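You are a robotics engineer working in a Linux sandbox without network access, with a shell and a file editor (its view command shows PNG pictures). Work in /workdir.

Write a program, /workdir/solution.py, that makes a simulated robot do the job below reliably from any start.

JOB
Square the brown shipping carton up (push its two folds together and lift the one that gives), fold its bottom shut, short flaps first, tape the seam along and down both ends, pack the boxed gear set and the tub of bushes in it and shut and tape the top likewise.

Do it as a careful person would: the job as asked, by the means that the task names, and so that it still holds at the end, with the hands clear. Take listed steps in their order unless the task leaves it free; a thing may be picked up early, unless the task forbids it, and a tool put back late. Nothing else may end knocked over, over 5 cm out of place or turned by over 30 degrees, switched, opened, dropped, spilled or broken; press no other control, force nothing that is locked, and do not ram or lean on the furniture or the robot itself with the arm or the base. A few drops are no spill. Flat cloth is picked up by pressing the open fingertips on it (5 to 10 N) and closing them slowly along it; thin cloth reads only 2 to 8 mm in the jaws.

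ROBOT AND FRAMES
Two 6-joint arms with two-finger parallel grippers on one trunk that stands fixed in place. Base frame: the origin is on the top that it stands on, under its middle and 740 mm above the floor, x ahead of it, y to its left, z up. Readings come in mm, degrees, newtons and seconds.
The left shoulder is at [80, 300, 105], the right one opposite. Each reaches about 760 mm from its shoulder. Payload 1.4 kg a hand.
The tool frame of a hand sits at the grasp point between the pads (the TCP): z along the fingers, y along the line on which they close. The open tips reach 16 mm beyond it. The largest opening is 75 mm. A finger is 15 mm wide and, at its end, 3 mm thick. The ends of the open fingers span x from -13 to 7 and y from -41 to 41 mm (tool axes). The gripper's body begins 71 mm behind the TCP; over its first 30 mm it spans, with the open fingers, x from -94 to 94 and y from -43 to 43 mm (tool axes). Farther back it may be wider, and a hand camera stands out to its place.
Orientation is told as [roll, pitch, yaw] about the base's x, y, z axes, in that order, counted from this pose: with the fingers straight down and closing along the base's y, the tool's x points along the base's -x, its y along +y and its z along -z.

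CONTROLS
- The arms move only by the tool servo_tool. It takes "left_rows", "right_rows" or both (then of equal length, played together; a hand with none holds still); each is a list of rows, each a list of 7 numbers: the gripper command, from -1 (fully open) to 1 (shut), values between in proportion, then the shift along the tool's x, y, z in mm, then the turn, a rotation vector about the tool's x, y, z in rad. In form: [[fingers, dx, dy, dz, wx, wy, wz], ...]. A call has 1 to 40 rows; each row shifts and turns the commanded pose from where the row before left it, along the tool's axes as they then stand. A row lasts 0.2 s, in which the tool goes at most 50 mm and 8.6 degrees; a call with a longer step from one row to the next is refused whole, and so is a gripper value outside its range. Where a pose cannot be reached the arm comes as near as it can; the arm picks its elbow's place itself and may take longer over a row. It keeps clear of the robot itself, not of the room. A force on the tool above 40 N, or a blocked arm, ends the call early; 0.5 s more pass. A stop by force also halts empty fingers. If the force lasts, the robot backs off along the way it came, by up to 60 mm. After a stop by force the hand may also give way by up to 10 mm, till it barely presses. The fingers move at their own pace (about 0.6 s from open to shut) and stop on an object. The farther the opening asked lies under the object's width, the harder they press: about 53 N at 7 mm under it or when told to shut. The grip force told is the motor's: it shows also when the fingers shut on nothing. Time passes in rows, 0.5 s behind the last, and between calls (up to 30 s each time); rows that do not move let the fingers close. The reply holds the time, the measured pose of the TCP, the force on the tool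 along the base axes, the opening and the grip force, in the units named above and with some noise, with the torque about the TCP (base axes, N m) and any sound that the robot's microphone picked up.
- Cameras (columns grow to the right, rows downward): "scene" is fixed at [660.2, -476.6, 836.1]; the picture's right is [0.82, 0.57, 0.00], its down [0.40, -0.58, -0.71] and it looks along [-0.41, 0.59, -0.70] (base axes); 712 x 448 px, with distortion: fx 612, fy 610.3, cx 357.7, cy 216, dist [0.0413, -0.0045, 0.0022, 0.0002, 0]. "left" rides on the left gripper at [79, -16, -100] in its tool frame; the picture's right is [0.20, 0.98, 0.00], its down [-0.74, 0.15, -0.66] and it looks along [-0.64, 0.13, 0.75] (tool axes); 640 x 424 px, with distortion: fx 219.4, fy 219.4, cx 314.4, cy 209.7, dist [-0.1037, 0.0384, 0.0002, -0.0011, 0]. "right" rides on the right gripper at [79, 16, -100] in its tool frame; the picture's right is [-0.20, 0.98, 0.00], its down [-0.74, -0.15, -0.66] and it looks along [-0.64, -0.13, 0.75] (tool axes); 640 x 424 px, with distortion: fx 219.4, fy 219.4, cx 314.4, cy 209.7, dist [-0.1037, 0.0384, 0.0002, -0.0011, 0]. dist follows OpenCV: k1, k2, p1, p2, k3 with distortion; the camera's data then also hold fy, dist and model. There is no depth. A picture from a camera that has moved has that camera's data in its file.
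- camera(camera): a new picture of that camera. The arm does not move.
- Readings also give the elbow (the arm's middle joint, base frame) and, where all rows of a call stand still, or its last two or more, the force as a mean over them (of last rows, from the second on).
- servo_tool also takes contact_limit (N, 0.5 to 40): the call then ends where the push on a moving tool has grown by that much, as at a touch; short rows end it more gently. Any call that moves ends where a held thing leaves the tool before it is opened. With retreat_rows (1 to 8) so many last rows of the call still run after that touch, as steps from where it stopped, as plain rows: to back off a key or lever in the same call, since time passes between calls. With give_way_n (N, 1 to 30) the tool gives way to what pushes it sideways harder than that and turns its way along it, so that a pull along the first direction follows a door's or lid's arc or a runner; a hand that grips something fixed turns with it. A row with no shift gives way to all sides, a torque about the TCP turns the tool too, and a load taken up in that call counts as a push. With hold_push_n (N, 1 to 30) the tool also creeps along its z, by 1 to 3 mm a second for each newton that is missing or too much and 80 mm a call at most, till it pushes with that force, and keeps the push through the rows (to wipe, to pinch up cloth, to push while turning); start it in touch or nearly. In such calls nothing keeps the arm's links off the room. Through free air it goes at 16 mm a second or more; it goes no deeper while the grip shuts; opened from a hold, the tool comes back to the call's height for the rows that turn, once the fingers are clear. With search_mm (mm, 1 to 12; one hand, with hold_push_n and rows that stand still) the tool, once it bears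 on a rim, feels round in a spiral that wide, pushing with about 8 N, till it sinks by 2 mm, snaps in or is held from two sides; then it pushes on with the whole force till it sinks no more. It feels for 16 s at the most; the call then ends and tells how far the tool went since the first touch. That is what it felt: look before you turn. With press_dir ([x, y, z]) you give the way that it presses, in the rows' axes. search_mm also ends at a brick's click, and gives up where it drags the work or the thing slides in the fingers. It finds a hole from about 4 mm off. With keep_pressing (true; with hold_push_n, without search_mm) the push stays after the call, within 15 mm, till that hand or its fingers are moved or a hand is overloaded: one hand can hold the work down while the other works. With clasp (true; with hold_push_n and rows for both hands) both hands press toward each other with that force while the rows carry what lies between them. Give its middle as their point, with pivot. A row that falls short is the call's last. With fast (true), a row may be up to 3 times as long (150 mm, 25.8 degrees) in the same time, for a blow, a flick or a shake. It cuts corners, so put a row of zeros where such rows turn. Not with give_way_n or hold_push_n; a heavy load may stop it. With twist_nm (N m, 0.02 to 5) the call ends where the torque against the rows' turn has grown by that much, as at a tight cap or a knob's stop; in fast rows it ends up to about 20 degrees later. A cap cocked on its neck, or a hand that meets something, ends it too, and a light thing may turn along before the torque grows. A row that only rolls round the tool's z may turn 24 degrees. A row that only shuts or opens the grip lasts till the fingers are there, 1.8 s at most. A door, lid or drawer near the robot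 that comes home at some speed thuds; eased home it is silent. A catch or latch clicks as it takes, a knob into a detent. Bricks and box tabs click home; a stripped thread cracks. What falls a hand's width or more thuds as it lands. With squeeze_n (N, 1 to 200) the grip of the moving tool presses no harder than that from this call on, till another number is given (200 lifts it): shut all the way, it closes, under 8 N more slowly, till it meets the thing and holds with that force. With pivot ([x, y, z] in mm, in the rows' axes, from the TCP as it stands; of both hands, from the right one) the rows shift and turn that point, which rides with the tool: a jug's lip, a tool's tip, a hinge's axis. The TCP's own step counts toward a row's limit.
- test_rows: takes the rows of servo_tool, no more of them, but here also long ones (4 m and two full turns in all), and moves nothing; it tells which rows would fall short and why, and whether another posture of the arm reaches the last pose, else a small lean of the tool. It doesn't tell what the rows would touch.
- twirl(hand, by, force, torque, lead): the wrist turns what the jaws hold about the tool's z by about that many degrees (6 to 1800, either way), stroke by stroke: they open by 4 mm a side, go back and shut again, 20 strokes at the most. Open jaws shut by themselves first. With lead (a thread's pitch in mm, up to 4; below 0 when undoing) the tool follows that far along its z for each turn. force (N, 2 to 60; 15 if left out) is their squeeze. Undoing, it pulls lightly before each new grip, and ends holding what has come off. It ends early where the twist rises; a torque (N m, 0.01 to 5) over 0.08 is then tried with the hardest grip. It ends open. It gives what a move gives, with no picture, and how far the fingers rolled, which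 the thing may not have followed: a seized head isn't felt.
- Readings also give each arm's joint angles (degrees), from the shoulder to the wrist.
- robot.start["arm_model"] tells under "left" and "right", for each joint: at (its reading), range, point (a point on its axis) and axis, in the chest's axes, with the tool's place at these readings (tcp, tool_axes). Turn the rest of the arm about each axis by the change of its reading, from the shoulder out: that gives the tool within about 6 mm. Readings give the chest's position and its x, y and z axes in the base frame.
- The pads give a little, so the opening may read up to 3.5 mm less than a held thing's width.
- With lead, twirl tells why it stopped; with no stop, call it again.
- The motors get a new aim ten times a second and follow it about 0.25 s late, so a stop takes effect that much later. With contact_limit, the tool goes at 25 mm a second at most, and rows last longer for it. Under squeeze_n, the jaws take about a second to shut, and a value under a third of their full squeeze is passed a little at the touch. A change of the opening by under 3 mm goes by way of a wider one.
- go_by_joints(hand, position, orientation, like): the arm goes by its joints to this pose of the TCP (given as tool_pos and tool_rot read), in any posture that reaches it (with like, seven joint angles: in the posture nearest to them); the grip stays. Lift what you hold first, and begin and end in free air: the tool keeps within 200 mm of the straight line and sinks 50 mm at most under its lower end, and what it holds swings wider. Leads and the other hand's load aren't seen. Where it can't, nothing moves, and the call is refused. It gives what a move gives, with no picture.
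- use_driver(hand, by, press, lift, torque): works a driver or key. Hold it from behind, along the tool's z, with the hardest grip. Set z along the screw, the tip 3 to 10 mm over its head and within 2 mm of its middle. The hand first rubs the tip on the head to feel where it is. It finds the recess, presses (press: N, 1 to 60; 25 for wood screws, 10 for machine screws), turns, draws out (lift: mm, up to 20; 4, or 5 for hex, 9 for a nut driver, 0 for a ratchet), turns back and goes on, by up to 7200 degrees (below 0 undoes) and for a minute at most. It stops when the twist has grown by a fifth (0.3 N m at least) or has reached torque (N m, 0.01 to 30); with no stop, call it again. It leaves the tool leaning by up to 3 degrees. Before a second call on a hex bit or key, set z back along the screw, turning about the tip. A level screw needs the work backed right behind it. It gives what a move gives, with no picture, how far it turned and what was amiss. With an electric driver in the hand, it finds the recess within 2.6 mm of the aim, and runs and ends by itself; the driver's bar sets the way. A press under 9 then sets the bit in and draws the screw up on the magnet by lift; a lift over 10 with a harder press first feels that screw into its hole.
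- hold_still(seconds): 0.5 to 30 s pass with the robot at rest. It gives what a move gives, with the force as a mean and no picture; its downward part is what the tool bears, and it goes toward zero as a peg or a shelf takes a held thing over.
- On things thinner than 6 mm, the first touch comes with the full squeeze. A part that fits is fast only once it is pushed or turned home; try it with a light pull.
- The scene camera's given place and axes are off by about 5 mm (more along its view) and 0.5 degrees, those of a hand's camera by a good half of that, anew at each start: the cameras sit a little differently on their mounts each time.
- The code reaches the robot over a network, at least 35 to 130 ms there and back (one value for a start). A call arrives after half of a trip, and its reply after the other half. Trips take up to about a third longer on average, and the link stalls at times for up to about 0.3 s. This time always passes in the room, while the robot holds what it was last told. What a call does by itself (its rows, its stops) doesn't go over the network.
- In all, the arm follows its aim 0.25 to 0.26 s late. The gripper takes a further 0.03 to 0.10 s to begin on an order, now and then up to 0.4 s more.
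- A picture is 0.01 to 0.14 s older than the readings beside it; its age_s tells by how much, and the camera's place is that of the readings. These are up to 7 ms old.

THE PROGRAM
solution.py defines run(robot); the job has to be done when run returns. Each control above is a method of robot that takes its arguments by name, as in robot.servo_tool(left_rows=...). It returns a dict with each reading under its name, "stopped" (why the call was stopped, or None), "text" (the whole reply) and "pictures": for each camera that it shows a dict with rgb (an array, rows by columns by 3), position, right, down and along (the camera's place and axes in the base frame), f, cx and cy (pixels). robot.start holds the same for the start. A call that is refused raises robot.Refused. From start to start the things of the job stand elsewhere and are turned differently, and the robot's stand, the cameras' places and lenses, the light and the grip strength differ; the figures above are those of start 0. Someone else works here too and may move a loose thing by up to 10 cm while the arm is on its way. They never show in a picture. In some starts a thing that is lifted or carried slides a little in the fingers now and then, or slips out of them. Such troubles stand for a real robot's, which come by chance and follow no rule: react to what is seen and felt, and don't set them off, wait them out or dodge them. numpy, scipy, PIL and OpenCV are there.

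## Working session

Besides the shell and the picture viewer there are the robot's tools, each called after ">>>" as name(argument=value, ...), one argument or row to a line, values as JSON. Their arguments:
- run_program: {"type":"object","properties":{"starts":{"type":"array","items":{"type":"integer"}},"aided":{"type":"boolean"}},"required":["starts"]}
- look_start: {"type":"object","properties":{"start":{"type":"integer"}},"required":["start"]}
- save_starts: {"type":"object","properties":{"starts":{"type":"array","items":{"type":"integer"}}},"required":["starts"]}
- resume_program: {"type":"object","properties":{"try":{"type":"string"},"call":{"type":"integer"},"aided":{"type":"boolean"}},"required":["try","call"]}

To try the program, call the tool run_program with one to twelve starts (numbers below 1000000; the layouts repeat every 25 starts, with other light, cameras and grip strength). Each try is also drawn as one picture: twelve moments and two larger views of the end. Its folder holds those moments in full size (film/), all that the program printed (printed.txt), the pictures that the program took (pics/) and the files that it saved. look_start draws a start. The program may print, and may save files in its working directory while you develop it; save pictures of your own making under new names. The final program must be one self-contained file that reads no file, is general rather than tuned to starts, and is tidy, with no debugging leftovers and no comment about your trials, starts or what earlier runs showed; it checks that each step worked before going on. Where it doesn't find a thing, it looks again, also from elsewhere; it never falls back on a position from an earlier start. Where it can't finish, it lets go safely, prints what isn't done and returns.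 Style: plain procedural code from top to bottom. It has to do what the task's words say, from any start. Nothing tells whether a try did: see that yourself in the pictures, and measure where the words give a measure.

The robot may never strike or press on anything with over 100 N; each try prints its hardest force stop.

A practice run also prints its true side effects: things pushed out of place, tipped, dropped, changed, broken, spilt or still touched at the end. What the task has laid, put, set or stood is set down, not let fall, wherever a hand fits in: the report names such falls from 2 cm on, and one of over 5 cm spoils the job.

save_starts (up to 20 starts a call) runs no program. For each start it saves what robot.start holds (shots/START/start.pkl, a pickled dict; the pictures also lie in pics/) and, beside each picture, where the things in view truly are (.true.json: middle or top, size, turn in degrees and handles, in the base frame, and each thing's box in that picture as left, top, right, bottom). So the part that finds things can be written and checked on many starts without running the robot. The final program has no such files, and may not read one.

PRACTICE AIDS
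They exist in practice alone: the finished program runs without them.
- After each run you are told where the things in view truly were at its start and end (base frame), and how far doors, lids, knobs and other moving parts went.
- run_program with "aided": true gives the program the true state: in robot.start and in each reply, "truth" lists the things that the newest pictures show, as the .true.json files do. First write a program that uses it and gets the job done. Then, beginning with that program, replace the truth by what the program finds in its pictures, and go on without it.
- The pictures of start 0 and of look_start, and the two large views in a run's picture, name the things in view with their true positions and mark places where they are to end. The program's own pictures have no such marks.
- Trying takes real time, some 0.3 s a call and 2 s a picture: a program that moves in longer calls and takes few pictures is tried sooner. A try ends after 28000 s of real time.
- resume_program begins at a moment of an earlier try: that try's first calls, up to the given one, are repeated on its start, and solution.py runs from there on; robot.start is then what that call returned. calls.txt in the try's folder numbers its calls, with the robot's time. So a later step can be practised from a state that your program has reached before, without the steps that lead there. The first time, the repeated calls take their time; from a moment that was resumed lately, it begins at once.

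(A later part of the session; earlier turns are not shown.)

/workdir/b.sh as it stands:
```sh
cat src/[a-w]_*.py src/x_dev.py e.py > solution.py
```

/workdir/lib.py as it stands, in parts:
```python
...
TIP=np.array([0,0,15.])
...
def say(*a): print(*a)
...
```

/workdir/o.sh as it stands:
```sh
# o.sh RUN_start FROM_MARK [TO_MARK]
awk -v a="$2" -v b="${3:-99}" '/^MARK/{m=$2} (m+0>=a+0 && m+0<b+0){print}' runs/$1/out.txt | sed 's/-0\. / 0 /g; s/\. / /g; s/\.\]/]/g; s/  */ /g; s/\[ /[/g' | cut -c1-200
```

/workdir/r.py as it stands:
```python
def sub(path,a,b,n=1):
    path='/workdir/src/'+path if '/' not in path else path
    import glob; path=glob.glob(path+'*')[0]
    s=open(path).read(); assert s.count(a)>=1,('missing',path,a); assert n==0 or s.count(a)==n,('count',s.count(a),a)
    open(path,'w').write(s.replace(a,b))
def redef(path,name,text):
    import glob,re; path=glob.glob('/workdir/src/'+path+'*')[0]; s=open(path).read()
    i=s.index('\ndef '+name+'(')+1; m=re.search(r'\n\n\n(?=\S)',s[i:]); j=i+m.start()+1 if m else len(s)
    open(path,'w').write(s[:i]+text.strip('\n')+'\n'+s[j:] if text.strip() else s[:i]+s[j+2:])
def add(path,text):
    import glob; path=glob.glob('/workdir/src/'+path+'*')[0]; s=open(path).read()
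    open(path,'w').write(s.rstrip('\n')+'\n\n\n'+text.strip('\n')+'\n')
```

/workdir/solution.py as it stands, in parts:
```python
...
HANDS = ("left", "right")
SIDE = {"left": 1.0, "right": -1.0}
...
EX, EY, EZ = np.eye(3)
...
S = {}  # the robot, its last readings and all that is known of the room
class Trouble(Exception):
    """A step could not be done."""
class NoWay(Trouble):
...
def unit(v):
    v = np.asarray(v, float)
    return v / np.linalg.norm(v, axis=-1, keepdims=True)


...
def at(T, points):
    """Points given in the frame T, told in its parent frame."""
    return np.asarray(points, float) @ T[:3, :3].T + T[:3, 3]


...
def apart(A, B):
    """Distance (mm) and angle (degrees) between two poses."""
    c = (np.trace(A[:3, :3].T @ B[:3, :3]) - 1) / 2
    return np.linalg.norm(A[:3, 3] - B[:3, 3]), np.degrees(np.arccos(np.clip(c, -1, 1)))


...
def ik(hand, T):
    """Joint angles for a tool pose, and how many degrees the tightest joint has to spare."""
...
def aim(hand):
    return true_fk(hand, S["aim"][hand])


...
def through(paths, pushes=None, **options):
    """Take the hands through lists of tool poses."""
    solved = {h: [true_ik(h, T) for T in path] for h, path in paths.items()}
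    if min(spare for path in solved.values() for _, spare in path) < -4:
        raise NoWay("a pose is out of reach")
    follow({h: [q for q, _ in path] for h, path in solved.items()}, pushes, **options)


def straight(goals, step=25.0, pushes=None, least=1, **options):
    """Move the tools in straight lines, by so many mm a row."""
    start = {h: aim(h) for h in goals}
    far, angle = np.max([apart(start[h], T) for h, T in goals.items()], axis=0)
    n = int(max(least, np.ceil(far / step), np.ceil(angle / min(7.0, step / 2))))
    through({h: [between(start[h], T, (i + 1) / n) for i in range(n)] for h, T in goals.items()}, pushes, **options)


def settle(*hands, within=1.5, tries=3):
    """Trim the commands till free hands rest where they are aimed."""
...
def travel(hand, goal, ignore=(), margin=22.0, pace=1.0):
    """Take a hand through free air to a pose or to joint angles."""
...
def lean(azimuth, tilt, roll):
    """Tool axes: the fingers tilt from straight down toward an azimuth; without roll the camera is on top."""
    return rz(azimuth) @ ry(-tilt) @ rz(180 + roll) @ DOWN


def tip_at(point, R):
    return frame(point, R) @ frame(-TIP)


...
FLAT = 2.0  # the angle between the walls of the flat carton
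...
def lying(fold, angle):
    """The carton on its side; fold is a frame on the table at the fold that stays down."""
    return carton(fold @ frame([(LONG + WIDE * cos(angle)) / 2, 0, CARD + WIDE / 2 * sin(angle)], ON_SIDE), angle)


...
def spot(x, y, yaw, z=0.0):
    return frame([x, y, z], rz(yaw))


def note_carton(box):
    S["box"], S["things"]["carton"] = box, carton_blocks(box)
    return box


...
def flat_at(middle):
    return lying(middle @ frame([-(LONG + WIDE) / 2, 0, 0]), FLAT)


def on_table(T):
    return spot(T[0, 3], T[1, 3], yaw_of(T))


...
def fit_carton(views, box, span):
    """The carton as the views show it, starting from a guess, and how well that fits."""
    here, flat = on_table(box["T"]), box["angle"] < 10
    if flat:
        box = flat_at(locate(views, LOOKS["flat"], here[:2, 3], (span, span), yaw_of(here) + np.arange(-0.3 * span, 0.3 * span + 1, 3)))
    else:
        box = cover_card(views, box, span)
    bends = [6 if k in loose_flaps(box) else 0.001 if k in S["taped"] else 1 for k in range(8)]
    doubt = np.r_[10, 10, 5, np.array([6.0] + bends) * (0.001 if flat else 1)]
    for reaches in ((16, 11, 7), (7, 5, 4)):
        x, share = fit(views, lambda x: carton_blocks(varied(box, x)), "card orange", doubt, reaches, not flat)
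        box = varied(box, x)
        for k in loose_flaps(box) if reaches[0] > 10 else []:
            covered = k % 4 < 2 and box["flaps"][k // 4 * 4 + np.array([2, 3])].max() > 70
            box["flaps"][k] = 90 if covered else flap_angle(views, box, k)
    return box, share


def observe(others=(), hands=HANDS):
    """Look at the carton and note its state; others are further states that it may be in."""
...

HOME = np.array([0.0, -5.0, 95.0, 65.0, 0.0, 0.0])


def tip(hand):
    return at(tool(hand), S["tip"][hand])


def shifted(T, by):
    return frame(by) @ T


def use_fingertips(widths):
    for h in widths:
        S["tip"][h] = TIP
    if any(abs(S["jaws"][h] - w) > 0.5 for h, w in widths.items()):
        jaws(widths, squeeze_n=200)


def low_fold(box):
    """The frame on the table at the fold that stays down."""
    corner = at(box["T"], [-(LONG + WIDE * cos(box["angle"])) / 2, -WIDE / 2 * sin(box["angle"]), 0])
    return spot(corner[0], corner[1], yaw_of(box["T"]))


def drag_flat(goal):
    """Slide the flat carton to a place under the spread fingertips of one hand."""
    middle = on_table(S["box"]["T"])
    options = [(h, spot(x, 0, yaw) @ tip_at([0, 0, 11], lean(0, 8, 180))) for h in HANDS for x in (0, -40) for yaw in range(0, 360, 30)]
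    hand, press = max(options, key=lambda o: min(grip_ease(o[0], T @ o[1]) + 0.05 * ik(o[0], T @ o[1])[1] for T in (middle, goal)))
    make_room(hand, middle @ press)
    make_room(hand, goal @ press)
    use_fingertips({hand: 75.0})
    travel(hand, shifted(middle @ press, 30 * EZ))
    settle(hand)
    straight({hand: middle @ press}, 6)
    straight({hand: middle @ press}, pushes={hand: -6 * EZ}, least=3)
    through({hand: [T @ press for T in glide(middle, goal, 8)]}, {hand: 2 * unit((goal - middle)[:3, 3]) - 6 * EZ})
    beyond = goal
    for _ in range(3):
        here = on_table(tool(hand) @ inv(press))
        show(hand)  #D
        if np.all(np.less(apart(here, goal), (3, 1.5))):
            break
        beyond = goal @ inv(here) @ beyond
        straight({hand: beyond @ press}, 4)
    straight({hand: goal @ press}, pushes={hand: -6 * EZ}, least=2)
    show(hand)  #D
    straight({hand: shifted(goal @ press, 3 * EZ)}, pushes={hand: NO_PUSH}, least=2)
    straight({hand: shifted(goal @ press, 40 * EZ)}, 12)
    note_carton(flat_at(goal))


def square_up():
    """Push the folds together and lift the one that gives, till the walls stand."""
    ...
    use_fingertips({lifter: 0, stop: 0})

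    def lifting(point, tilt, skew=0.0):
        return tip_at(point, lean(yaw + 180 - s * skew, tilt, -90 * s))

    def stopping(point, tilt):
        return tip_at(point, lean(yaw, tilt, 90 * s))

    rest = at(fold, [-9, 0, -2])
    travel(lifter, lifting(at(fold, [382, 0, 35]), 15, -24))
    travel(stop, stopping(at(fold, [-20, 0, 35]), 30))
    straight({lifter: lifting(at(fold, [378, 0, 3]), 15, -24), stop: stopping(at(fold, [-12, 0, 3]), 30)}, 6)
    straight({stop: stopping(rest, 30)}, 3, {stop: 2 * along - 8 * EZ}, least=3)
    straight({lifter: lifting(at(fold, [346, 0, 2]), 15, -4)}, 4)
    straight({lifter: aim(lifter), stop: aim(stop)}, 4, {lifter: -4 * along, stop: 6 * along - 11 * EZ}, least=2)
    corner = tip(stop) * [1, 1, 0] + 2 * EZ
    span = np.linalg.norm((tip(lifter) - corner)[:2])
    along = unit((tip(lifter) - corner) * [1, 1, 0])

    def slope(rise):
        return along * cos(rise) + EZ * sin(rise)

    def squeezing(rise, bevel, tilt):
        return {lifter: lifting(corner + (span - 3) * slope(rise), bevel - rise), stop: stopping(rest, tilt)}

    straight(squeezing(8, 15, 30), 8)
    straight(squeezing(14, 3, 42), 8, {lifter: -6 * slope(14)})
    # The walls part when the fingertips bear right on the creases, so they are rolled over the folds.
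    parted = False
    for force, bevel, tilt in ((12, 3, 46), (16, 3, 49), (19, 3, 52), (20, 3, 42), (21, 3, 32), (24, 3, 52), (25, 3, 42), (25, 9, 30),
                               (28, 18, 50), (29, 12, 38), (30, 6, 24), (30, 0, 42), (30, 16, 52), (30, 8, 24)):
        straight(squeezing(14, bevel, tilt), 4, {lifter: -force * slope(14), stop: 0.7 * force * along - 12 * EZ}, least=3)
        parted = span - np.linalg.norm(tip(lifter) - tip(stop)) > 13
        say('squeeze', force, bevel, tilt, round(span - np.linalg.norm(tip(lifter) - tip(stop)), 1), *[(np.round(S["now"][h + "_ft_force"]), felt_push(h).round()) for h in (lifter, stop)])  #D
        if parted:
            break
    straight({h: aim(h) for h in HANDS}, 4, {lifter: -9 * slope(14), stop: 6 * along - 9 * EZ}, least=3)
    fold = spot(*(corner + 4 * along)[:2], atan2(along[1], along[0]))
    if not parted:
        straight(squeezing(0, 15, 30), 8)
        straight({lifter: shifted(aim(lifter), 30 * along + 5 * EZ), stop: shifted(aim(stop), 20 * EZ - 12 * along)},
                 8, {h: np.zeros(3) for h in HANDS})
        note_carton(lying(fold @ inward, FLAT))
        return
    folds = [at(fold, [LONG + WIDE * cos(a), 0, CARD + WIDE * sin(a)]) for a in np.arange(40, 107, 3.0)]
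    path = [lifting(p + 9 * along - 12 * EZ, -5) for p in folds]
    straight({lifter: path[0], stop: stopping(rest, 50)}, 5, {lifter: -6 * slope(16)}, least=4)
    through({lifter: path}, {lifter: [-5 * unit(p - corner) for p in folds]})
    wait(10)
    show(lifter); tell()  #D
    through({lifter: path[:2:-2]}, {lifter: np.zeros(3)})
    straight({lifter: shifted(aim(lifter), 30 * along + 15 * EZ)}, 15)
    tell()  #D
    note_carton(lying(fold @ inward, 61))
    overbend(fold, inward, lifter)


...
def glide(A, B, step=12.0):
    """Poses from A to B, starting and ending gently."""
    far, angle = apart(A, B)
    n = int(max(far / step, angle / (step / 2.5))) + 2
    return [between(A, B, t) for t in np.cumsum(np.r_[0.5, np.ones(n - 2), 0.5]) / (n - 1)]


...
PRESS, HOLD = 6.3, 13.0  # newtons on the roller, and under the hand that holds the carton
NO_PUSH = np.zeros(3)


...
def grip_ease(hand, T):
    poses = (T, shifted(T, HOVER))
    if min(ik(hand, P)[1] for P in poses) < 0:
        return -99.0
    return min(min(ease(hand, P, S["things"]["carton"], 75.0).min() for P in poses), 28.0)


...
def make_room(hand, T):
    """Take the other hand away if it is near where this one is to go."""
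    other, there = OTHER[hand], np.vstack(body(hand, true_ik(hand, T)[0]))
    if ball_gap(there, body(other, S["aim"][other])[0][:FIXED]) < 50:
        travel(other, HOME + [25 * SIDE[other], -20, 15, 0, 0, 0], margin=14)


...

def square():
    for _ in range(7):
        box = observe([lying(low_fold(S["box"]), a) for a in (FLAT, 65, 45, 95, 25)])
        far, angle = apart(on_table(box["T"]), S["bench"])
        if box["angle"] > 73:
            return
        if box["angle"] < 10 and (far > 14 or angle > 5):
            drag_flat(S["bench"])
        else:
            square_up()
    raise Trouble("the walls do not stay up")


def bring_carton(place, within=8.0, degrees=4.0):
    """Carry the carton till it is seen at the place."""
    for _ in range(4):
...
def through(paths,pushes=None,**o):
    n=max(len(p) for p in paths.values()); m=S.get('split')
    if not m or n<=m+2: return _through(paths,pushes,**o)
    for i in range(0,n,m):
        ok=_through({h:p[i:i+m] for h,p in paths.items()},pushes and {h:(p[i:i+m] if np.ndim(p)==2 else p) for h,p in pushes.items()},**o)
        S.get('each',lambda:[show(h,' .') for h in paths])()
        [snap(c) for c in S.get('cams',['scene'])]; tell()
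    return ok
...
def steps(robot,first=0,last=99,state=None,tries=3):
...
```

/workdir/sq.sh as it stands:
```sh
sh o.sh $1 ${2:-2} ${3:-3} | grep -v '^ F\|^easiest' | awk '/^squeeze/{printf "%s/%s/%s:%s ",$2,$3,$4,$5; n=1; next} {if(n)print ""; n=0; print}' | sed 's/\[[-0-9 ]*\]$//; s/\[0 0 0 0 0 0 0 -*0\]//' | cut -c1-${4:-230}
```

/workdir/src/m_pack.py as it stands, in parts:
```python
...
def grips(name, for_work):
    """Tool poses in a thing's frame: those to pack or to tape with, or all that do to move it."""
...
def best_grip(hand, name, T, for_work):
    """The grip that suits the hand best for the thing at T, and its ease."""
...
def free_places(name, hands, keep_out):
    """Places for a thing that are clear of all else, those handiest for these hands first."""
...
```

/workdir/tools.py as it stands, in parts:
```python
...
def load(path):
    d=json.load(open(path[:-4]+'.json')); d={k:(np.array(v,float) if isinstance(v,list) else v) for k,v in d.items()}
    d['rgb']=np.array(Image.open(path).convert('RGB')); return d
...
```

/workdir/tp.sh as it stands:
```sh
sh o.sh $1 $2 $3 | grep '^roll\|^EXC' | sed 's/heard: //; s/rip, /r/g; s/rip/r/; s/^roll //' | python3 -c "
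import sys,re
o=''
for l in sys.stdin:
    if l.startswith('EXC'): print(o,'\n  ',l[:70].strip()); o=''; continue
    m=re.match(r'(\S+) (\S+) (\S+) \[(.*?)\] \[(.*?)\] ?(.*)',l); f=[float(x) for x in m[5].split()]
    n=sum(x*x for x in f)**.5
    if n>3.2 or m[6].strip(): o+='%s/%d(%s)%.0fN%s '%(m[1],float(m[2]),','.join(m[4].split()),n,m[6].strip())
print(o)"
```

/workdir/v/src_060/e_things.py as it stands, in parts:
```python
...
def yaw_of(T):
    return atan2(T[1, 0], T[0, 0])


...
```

```bash
cd /workdir; for s in 0 2 4 9 17; do echo "== $s"; sh sq.sh 069_start$s | grep '/.*:' | cut -c1-250; done; ls runs | grep '^062'; for d in runs/062_*; do echo $d; grep '^squeeze' $d/out.txt | awk '{printf "%s/%s/%s:%s ",$2,$3,$4,$5}'; echo; done; grep -n "FINGER_BALLS\|PALM_BALLS" src/b_*.py | head; sed -n '/^FINGER_BALLS/,/^def /p' src/b_*.py
```

```text
== 0
12/3/46:0.9 16/3/49:7.0 19/3/52:18.6 
== 2
12/3/46:51.4 
12/3/46:17.8 
== 4
12/3/46:-0.3 16/3/49:0.7 19/3/52:1.8 20/3/42:2.1 21/3/32:19.5 
== 9
12/3/46:0.9 16/3/49:1.9 19/3/52:19.5 
== 17
12/3/46:48.6 
12/3/46:16.7 
062_start0
062_start22
062_start6
062_start9
runs/062_start0

runs/062_start22

runs/062_start6

runs/062_start9
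19/3/52:20.9 
4:FINGER_BALLS = np.array([[0, 1.5, 12, 4], [-3, 3, 0, 7], [-2, 6, -15, 9], [-16, 5, -13, 8], [-2, 10, -32, 12],
7:PALM_BALLS = np.array([[-22, 22, -82, 24], [-22, -22, -82, 24], [-66, 22, -84, 26], [-66, -22, -84, 26],
14:    finger = FINGER_BALLS + [0, opening / 2, 0, 0]
16:    balls = np.vstack([both, PALM_BALLS * [1, SIDE[hand], 1, 1]])
FINGER_BALLS = np.array([[0, 1.5, 12, 4], [-3, 3, 0, 7], [-2, 6, -15, 9], [-16, 5, -13, 8], [-2, 10, -32, 12],
                         [-24, 9, -30, 11], [-2, 13, -50, 14], [-26, 13, -50, 14], [-50, 13, -54, 13],
                         [-76, 13, -62, 13]])
PALM_BALLS = np.array([[-22, 22, -82, 24], [-22, -22, -82, 24], [-66, 22, -84, 26], [-66, -22, -84, 26],
                       [-44, 0, -112, 32], [-44, 0, -150, 31], [-44, 0, -180, 31], [-82, 0, -112, 21],
                       [10, -7, -115, 9], [35, -10, -115, 9], [58, -13, -112, 9], [82, -16, -108, 19]], float)


def hand_balls(hand, T, opening):
```

```bash
cd /workdir; for s in 2 17 22; do echo "== $s"; sh sq.sh 069_start$s | grep '^ V\|^EXC\|/.*:' | cut -c1-75 | head -12; done; sh sq.sh 069_start6 | grep -B2 '^EXC' | cut -c1-200; sh sq.sh 069_start22 | head -8 | cut -c1-120
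```

```text
== 2
 V 0.97 [174 187 7] yaw 94 a 2  | err [8 4 0] 1.3 0.0 
 V 0.95 [226 61 7] yaw 97 a 2  | err [9 4 0] 1.5 -0.0 
 V 0.95 [234 59 7] yaw 93 a 2  | err [9 4 0] 1.4 -0.0 
12/3/46:51.4 
 V 0.85 [238 45 6] yaw 95 a 2  | err [9 5 -0] 1.4 -0.3 
 V 0.91 [235 54 7] yaw 90 a 2  | err [9 4 0] 1.6 -0.0 
12/3/46:17.8 
 V 0.78 [235 -25 79] yaw 90 a 90 [0 -1 0 0 -1 0 0 0] | err [10 2 0] 1.4 1.6
== 17
 V 0.94 [172 243 7] yaw 89 a 2  | err [-1 1 0] 0.2 0.0 
 V 0.96 [225 58 7] yaw 92 a 2  | err [-2 2 0] 0.3 -0.0 
12/3/46:48.6 
 V 0.96 [226 39 8] yaw 94 a 3 [0 0 0 1 0 0 0 -0] | err [0 2 0] 0.0 -0.1 
 V 0.96 [226 56 7] yaw 91 a 2  | err [-2 3 0] 0.3 -0.0 
12/3/46:16.7 
 V 0.71 [230 -20 79] yaw 91 a 90 [0 0 0 1 0 0 0 0] | err [0 3 0] 0.0 -0.5 
== 22
 V 0.96 [119 -100 7] yaw -112 a 2  | err [-1 3 0] 1.0 -0.0 
 V 0.9 [201 -59 7] yaw -99 a 2  | err [-2 3 0] 0.9 -0.0 
 V 0.82 [207 -59 7] yaw -97 a 2  | err [-1 3 0] 0.7 -0.0 
 V 0.78 [206 -59 7] yaw -96 a 2  | err [-1 3 0] 0.9 -0.0 
 V 0.77 [208 -59 5] yaw -96 a 0 [0 0 0 0 0 0 -1 -0] | err [1 2 -2] 1.1 -1.6
 V 0.79 [203 -59 7] yaw -94 a 2  | err [-2 3 0] 0.9 -0.0 
12/3/46:48.3 
 V 0.86 [203 -50 7] yaw -94 a 2  | err [-1 3 0] 0.8 -0.0 
12/3/46:48.0 
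EXC Trouble('the walls do not stay up') attempt:2270 > square:2142
 V 0.91 [202 -40 5] yaw -93 a 0  | err [0 2 -2] 1.2 -1.5 
 V 0.86 [200 -39 7] yaw -94 a 2  | err [-3 2 0] 0.9 -0.0 
 V 0.97 [214 -50 6] yaw -93 a 2  | err [12 3 -0] 1.0 -0.4 
12/3/46:48.7 
EXC NoWay('a pose is out of reach') attempt:2270 > square:2141 > square_up:1392 > through:2375 > through:384
--
 357 737.8 r aim [230 -77 147] d [-2.3 -4.5 -8.3] push [0.2 -0.4 0.5] 36.1 
 T [200 -40 7] rpy [90 0 -93] a 2.0 
EXC Trouble('the walls do not stay up') attempt:2270 > square:2142
MARK 2 call 68 t 142.7
 V 0.96 [119 -100 7] yaw -112 a 2  | err [-1 3 0] 1.0 -0.0 
 78 168.2 r aim [205 -20 11] d [-14.1 -16.7 3.6] push [3.6 2.7 -7.3] 74.9 
 79 170.0 r aim [219 -2 11] d [-21 -28.1 3.1] push [4.3 3.8 -7.3] 74.9 
 80 171.4 r aim [227 9 11] d [-20.4 -29.8 3.4] push [4 4.1 -7.4] 74.9 
 81 172.3 r aim [205 -20 11] d [1.7 -3.7 4 ] push [-0.3 0.5 -6.3] 74.9 
 V 0.9 [201 -59 7] yaw -99 a 2  | err [-2 3 0] 0.9 -0.0 
 92 187.8 r aim [205 -60 11] d [-5.1 -3.1 3.9] push [2.8 0 -7.2] 74.7 
```

```bash
cd /workdir; for s in "0 4 5" "0 9 10" "9 4 5" "9 9 10" "2 4 5"; do echo "== $s"; sh tp.sh 069_start$s | cut -c1-1000 | head -3; done
```

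```text
== 0 4 5
-137/-50(-141,-3,-51)5N -121/-50(-114,3,-49)6Nr -116/-9(-114,3,-12)6Nr -91/12(-87,6,9)6N 0/12(-17,9,9)5N 60/12(37,11,12)4Nsnap  
   EXC Trouble('the tape does not hold the flaps from end to end') attemp
-137/-50(-136,-1,-50)4N -121/-50(-115,1,-51)6Nr -117/-9(-114,-1,-10)6Nr -87/12(-90,1,9)5Nr 0/12(-9,3,10)7Nrrrrr 60/12(53,2,11)5Nrrr 60/12(54,2,11)4N 94/12(85,3,11)5Nrr 110/12(100,2,11)5Nr 121/-13(118,-1,-13)5Nr 121/-50(117,-2,-44)6Nrr 121/-50(117,-2,-45)5N 121/-50(117,-2,-48)5Nsnap 
== 0 9 10
-121/-50(-120,-4,-46)6N -121/-50(-117,-1,-50)7Nr -119/-9(-115,-1,-11)7Nr -119/3(-115,-2,1)5N -119/23(-117,-4,25)3N -94/19(-96,-6,27)3N -94/12(-94,1,10)6Nr 0/12(-11,2,8)5Nrrrrr 60/12(52,2,8)4Nrrr 60/12(56,2,9)4Nr 94/12(85,1,8)5Nr 110/12(102,1,9)5Nr 121/-13(118,1,-14)6Nr 121/-50(117,-1,-44)5Nr 121/-50(116,-2,-46)6N 121/-50(119,-2,-45)6Nsnap  
   EXC Trouble('the tape does not hold the flaps from end to end') attemp
-121/-50(-115,1,-48)7N -117/-9(-114,1,-10)6N -137/-12(-129,1,-12)3N -137/-50(-132,1,-46)6N -121/-50(-113,2,-54)8N -115/-9(-107,4,-15)8N -137/-12(-125,3,-18)3N -137/-50(-128,1,-50)4N -121/-50(-107,4,-58)11N -109/-9(-96,4,-20)9N -137/-12(-124,3,-21)4N  
== 9 4 5
-121/-50(-116,0,-51)6Nr -118/-9(-113,2,-14)6Nr -118/3(-116,2,-3)3N -118/23(-118,1,18)3N -93/12(-91,2,10)9Nr 0/12(-4,3,8)9Nrrrrr 60/12(54,4,9)7Nrrr 60/12(57,4,9)6N 94/12(89,4,9)6Nrr 110/12(104,4,9)6Nr 121/-13(120,2,-13)7Nr 121/-50(120,2,-48)7Nrr 121/-50(119,2,-50)7N 121/-50(120,1,-50)7Nsnap 
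== 9 9 10
-137/-50(-141,0,-44)5N -121/-50(-118,-1,-52)6Nr -120/-9(-117,1,-19)7Nr -95/12(-92,2,7)10Nr 0/12(-4,2,6)7Nrrrrr 60/12(54,3,6)6Nrrr 60/12(57,2,6)5N 94/12(86,5,6)6Nr 110/12(103,4,6)5Nr 121/-13(119,3,-17)7Nr 121/-50(118,2,-50)6Nrr 121/-50(118,2,-53)7Nsnap, r 
== 2 4 5
-121/-50(-112,2,-50)6Nr -114/-9(-109,2,-13)6N -121/-50(-111,2,-54)7N -113/-9(-104,1,-11)7Nr -88/12(-87,1,11)6Nr 0/12(-13,2,10)6Nrrr 60/12(47,2,11)5Nrr 60/12(54,2,11)5Nr 94/12(83,3,10)6Nr 110/12(99,3,11)7Nr 121/10(113,1,11)1Nr 130/-12(113,-1,11)6N 134/-14(113,-1,11)6N 138/-16(114,0,10)7N 142/-18(116,0,10)7N 146/-20(124,0,8)8N 121/-13(132,-2,-15)4N 121/-13(126,-3,-14)7Nr 121/-50(125,-5,-48)8Nrr 121/-50(124,-5,-45)7N 121/-50(126,-6,-45)8Nsnap  
   EXC Trouble('the tape does not hold the flaps from end to end') attemp
-121/-50(-114,-1,-45)5N -116/-9(-110,-3,-2)5N -121/-50(-109,0,-51)7N -111/-9(-104,-2,-12)7N -121/-50(-104,4,-51)9N -106/-9(-90,3,-13)8N  
```

```bash
cd /workdir; cat > ed.py <<'EOF'
from r import *
redef('h_','drag_flat','''
def drag_flat(goal, hands):
    """Slide the flat carton to a place under the spread fingertips of one hand, or more exactly under those of both."""
    middle = on_table(S["box"]["T"])
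    if hands == 2:
        side = np.sign(goal[1, 0])
        presses = {h: tip_at([105 * side * SIDE[h], 0, 10], lean(90 + 90 * side * SIDE[h], 18, -90 * SIDE[h])) for h in HANDS}
    else:
        options = [(h, spot(x, 0, yaw) @ tip_at([0, 0, 11], lean(0, 8, 180))) for h in HANDS for x in (0, -40) for yaw in range(0, 360, 30)]
        hand, press = max(options, key=lambda o: min(grip_ease(o[0], T @ o[1]) + 0.05 * ik(o[0], T @ o[1])[1] for T in (middle, goal)))
        make_room(hand, middle @ press)
        make_room(hand, goal @ press)
        presses = {hand: press}

    def over(T, up=0.0):
        return {h: shifted(T @ press, up * EZ) for h, press in presses.items()}

    use_fingertips({h: 75.0 if hands == 1 else 0.0 for h in presses})
    for h, T in over(middle, 30).items():
        travel(h, T, margin=16)
    settle(*presses)
    straight(over(middle), 6)
    down = {h: -(7.5 - 1.5 * hands) * EZ for h in presses}
    straight(over(middle), pushes=down, least=3)
    through({h: [T @ press for T in glide(middle, goal, 8)] for h, press in presses.items()},
            {h: down[h] + 1.8 * unit((over(goal)[h] - over(middle)[h])[:3, 3]) for h in presses})
    for _ in range(2):
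        misses = {h: (at(T, TIP) - tip(h)) * [1, 1, 0] for h, T in over(goal).items()}
        say('drag', misses)  #D
        if max(np.linalg.norm(miss) for miss in misses.values()) > 3:
            straight({h: shifted(aim(h), miss) for h, miss in misses.items()}, 4)
    straight(over(goal), pushes=down, least=2)
    straight(over(goal, 3), pushes={h: NO_PUSH for h in presses}, least=2)
    straight(over(goal, 40), 12)
    note_carton(flat_at(goal))
''')
sub('h_','''    rest = at(fold, [-9, 0, -2])''','''    rest = at(fold, [-9, 0, -1])''')
sub('h_','''    straight({stop: stopping(rest, 30)}, 3, {stop: 2 * along - 8 * EZ}, least=3)
    straight({lifter: lifting(at(fold, [346, 0, 2]), 15, -4)}, 4)
    straight({lifter: aim(lifter), stop: aim(stop)}, 4, {lifter: -4 * along, stop: 6 * along - 11 * EZ}, least=2)
''','''    straight({lifter: lifting(at(fold, [375, 0, -1]), 15, -24), stop: stopping(rest, 30)}, 3,
             {lifter: -along - 2.5 * EZ, stop: 2 * along - 7 * EZ}, least=3)
    straight({lifter: lifting(at(fold, [347, 0, -1]), 20, -4)}, 4)
    straight({lifter: aim(lifter), stop: aim(stop)}, 4, {lifter: -9 * along - 2 * EZ, stop: 8 * along - 9 * EZ}, least=3)
''')
sub('h_','''    straight(squeezing(8, 15, 30), 8)
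    straight(squeezing(14, 3, 42), 8, {lifter: -6 * slope(14)})
''','''    straight(squeezing(7, 22, 30), 12, {lifter: -10 * slope(7)})
    straight(squeezing(14, 18, 36), 12, {lifter: -11 * slope(14)})
''')
sub('h_','''0.7 * force * along - 12 * EZ}, least=3)
        parted = span - np.linalg.norm(tip(lifter) - tip(stop)) > 13
''','''0.7 * force * along - 10 * EZ}, least=3)
        closer = span - np.linalg.norm(tip(lifter) - tip(stop))
        slipped = closer > 2.6 * force
''')
sub('h_','''    parted = False
''','')
sub('h_','''        if parted:
            break
''','''        if closer > 12:
            break
''')
sub('h_','''    if not parted:
        straight(squeezing(0, 15, 30), 8)
''','''    if slipped or closer <= 12:
        if not slipped:
            straight(squeezing(0, 15, 30), 8)
''')
sub('h_','{h: np.zeros(3) for h in HANDS}','{h: NO_PUSH for h in HANDS}')
sub('h_','np.zeros(3)}','NO_PUSH}',0)
sub('k_','NO_PUSH = np.zeros(3)\n','')
sub('h_','HOME = np.array([0.0, -5.0, 95.0, 65.0, 0.0, 0.0])\n','HOME = np.array([0.0, -5.0, 95.0, 65.0, 0.0, 0.0])\nNO_PUSH = np.zeros(3)\n')
redef('p_','square','''
def square():
    for _ in range(10):
        box = observe([lying(low_fold(S["box"]), a) for a in (FLAT, 65, 45, 95, 25)])
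        far, angle = apart(on_table(box["T"]), S["bench"])
        if box["angle"] > 73:
            return
        if box["angle"] > 10 or (far < 14 and angle < 4.5):
            square_up()
        elif far < 60 and angle < 15:
            drag_flat(S["bench"], 2)
        else:
            drag_flat(shifted(S["bench"], -22 * EX), 1)
    raise Trouble("the walls do not stay up")
''')
sub('g_','''    return box, share


def observe''','''    return box, share * (flat or 8 < box["angle"] < 150)


def observe''')
EOF
python3 ed.py
cat > e.py <<'EOF'
def trial(robot):
    steps(robot,0,3,tries=1)
EOF
sh b.sh; python3 -c "import ast;ast.parse(open('solution.py').read())"; cat lib.py; cat t14.py
```

```text
import glob,pickle,numpy as np
for f in sorted(glob.glob('/workdir/src/[a-w]_*.py')): exec(open(f).read())
np.set_printoptions(suppress=True,precision=1,linewidth=200)
class Fake:
    def __init__(s,k): s.start=pickle.load(open(f'/workdir/shots/{k}/start.pkl','rb'))
TIP=np.array([0,0,15.])
def chk(h,T,w=0,ign=('arm','table')):
    q,sp=ik(h,T); return q.round(0),round(sp),round(room(h,ign,width=w)(q))
begin(Fake(9))
import itertools
def search(h,pts,boxes,azs,tilts,rolls,width=0,top=6,daz=None):
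    out=[]
    shapes=[carton_blocks(b) if isinstance(b,dict) else b for b in boxes]
    daz=daz if daz is not None else [0]*len(pts)
    for az,t,r in itertools.product(azs,tilts,rolls):
        worst=None
        for p,sh,d in zip(pts,shapes,daz):
            T=tip_at(p,lean(az+d,t,r))
            if ik(h,T)[1]<0: worst=None;break
            e=ease(h,T,sh,width); worst=e if worst is None else np.minimum(worst,e)
        if worst is not None: out.append((round(worst.min()),az,t,r,worst.round(0)))
    out.sort(key=lambda o:-o[0])
    for o in out[:top]: print('  ',h,*o)

def say(*a): print(*a)
import copy
def mkview(e,state=False):
    S['now']=e['now']; S['told']=e['told'] if 'told' in e else {h:ik(h,e['cmd'][h])[0] for h in HANDS}
    if 'png' in e['pic']: e['pic']['rgb']=cv2.imdecode(e['pic']['png'],1)
    if state: S.update(copy.deepcopy(e['S']))
    return new_view(e['cam'],e['pic'])
def draw(v,blocks,col=(0,255,0),im=None):
    im=v['rgb'].copy() if im is None else im
    for u in project(v,contours(v,blocks,True)[0]): cv2.circle(im,tuple(u.round().astype(int)),1,col,-1)
    return im
from tools import sheet
import time
PAL={'table':(40,90,120),'card':(200,150,90),'white':(255,255,255),'red':(255,0,0),'orange':(255,140,0),'blue':(0,0,255)}
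def classes(v):
    P=np.array([likeness(v,k) for k in PAL]); return (np.array(list(PAL.values()))[P.argmax(0)]*P.max(0)[...,None]).astype(np.uint8)
def crop(v,im,p,r,size=240):
    u=project(v,np.array(p,float)); k=size/2/(r*v['f']/np.linalg.norm(v['T'][:3,3]-p))
    return cv2.warpAffine(im,np.array([[k,0,size/2-k*u[0]],[0,k,size/2-k*u[1]]]),(size,size),flags=cv2.INTER_CUBIC),lambda P:(project(v,P)-u)*k+size/2
def cropdraw(v,p,r,blocks,size=240,more=None):
    im,f=crop(v,v['rgb'],p,r,size)
    for B,col in ((more,(255,0,255)),(blocks,(0,255,0))):
        if B is not None:
            for u in f(contours(v,B,True)[0]): cv2.circle(im,tuple(u.round().astype(int)),1,col,-1)
    return im
WALLS=['left','right','front','back']
def true_box_of(es,guess):
    T={}
    for e in es: T.update({t['name'].replace('brown shipping carton','c'):t for t in e['truth']})
    names=[f'c {w} wall' for w in WALLS]+[f'c {w} {e} flap' for e in ('bottom','top') for w in WALLS]; names[2]='c'
    a=2.; f=np.zeros(8)
    for n in names[:2]:
        if n in T: a=T[n]['now']
    if names[3] in T: a=180-T[names[3]]['now']
    for k in range(8): f[k]=T[names[4+k]]['now'] if names[4+k] in T else (90 if guess['flaps'][k]>60 else 0)
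    B=carton_blocks(carton(np.eye(4),a,f)); I=[i for i,n in enumerate(names) if n in T]
    P=np.array([B[i][0][:3,3] for i in I]); Q=np.array([T[names[i]]['centre'] for i in I])
    R=Rotation.align_vectors(Q-Q.mean(0),P-P.mean(0))[0].as_matrix()
    b=carton(frame(Q.mean(0)-R@P.mean(0),R),a,f)
    return min([b,spun(b)],key=lambda c:apart(c['T'],guess['T'])[1])
def groups(run):
    L=pickle.load(open(f'runs/{run}/log.pkl','rb')); G=[]
    for i,e in enumerate(L):
        e['i']=i
        if G and e['call']==G[-1][-1]['call']+1 and e['cam']!='scene': G[-1].append(e)
        else: G.append([e])
    return G
def err(b,t): return f"{(b['T']-t['T'])[:3,3].round(0)} {apart(b['T'],t['T'])[1]:.1f} a{b['angle']-t['angle']:.1f} {(b['flaps']-t['flaps']).round(0).astype(int)}"
from lib import *
import lib,json,sys
def layout(k):
    T={}
    for c in ('scene','left','right'):
        for t in json.load(open(f'shots/{k}/pics/000_{c}.true.json'))['things']: T[t['name']]=t
    for d in glob.glob(f'runs/0[6-9]*_start{k}/log.pkl'):
        for e in pickle.load(open(d,'rb'))[:26]:
            for t in e['truth'] or []: T.setdefault(t['name'],t)
    begin(Fake(k)); t=T['brown shipping carton inside']; B=t['yaw']<0
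    m=spot(*t['top'][:2],t['yaw'])@spot(75,43,0); note_carton(flat_at(m))
    for n,tn,d in (('gear set','boxed gear set',None),('tub','tub of bushes',None),('gun','red tape gun',spot(200,-480,10) if B else spot(130,520,-170)),('leaflet','carton leaflet',spot(-165,220,90))):
        note(n,spot(*T[tn]['centre'][:2],T[tn]['yaw']*(n!='tub')) if tn in T else d if d is not None else spot(150,-200,0))
    e=({14:350,21:350,17:300}).get(k,400)
    S['table']=(spot(300,-60 if k==22 else -170,0),np.array([350,600])) if B else (spot(e-350,220,0),np.array([350,600]))
    for h in HANDS: S['aim'][h]=HOME
    return m
if __name__=='__main__':
    def pick_(h,n,w): in_hand(h,n,best_grip(h,n,S[n],w)[0]); print('   ease',round(best_grip(h,n,S[n],w)[1]),end='')
    def put_(h,p): n=S['holds'][h]; empty(h); note(n,p)
    lib.pick=pick_; lib.put=put_; lib.say=lambda *a:print(' |',*a[1:],end='')
    for k in eval(sys.argv[1]):
        m=layout(k); t=time.time(); print(k,end='')
        try:
            clear_table()
            note_carton(carton(shifted(S['station'],123*EZ),90,[90,90,45,45,0,0,0,0])); hand_to('left','gun'); print(' L',round(best_grip('left','gun',S['gun'],True)[1]),end='')
        except Trouble as e: print(' FAIL',e,end='')
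        print(' t',round(time.time()-t))
```

```bash
cd /workdir; cat > t22.py <<'EOF'
from lib import *
n,st=pickle.load(open('runs/069_start4/state_4.pkl','rb')); S.update(st)
print(S['box']['T'][:3,3],yaw_of(S['box']['T']),S['box']['flaps'],S['station'][:2,3],S['table'][0][:2,3],S['table'][1],{n:(S[n][:2,3],round(yaw_of(S[n]))) for n in ('gun','gear set','tub','leaflet')})
grip,e=best_grip('right','gun',S['gun'],False); print(grip[:3,3],grip[:3,0],e)
P=free_places('gun',set(HANDS),[]); print(len(P))
sh=S['things'].pop('gun'); out=[]
for i,p in enumerate(P):
  for gi,grip in enumerate(grips('gun',False)):
    if ik('right',p@grip)[1]>6 and ik('left',p@grips('gun',True)[0])[1]>6:
        out.append((round(min(grip_ease('right',p@grip),best_grip('left','gun',p,True)[1])),i,gi,*p[:2,3],round(yaw_of(p))))
print(len(out),sorted(out)[::-1][:12])
EOF
python3 t22.py | sed 's/np.float64//g'
```

```text
[252.6  90.5 122.1] -140.2619819884212 [89.7 91.4 52.3 53.4  2.2 -0.2  2.1  2.4] [250.  90.] [ 288. -164.] [344. 596.] {'gun': (array([ 237.7, -456.9]), 14), 'gear set': (array([380., 300.]), 0), 'tub': (array([260., 380.]), 0), 'leaflet': (array([504., -63.]), -87)}
[-58. -17.  20.] [-1.  -0.   0.1] 26.796597062632447
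6166
61 [(5, 67, 0, (200.0), (-120.0), -165), (4, 114, 1, (180.0), (-120.0), -15), (4, 114, 0, (180.0), (-120.0), -15), (4, 69, 0, (240.0), (-120.0), -150), (3, 75, 0, (220.0), (-100.0), -165), (2, 123, 1, (160.0), (-120.0), -15), (2, 123, 0, (160.0), (-120.0), -15), (1, 99, 1, (180.0), (-140.0), -15), (1, 56, 0, (220.0), (-120.0), -165), (0, 81, 0, (300.0), (-120.0), -120), (-1, 113, 1, (220.0), (-120.0), 0), (-1, 80, 0, (220.0), (-120.0), -150)]
```

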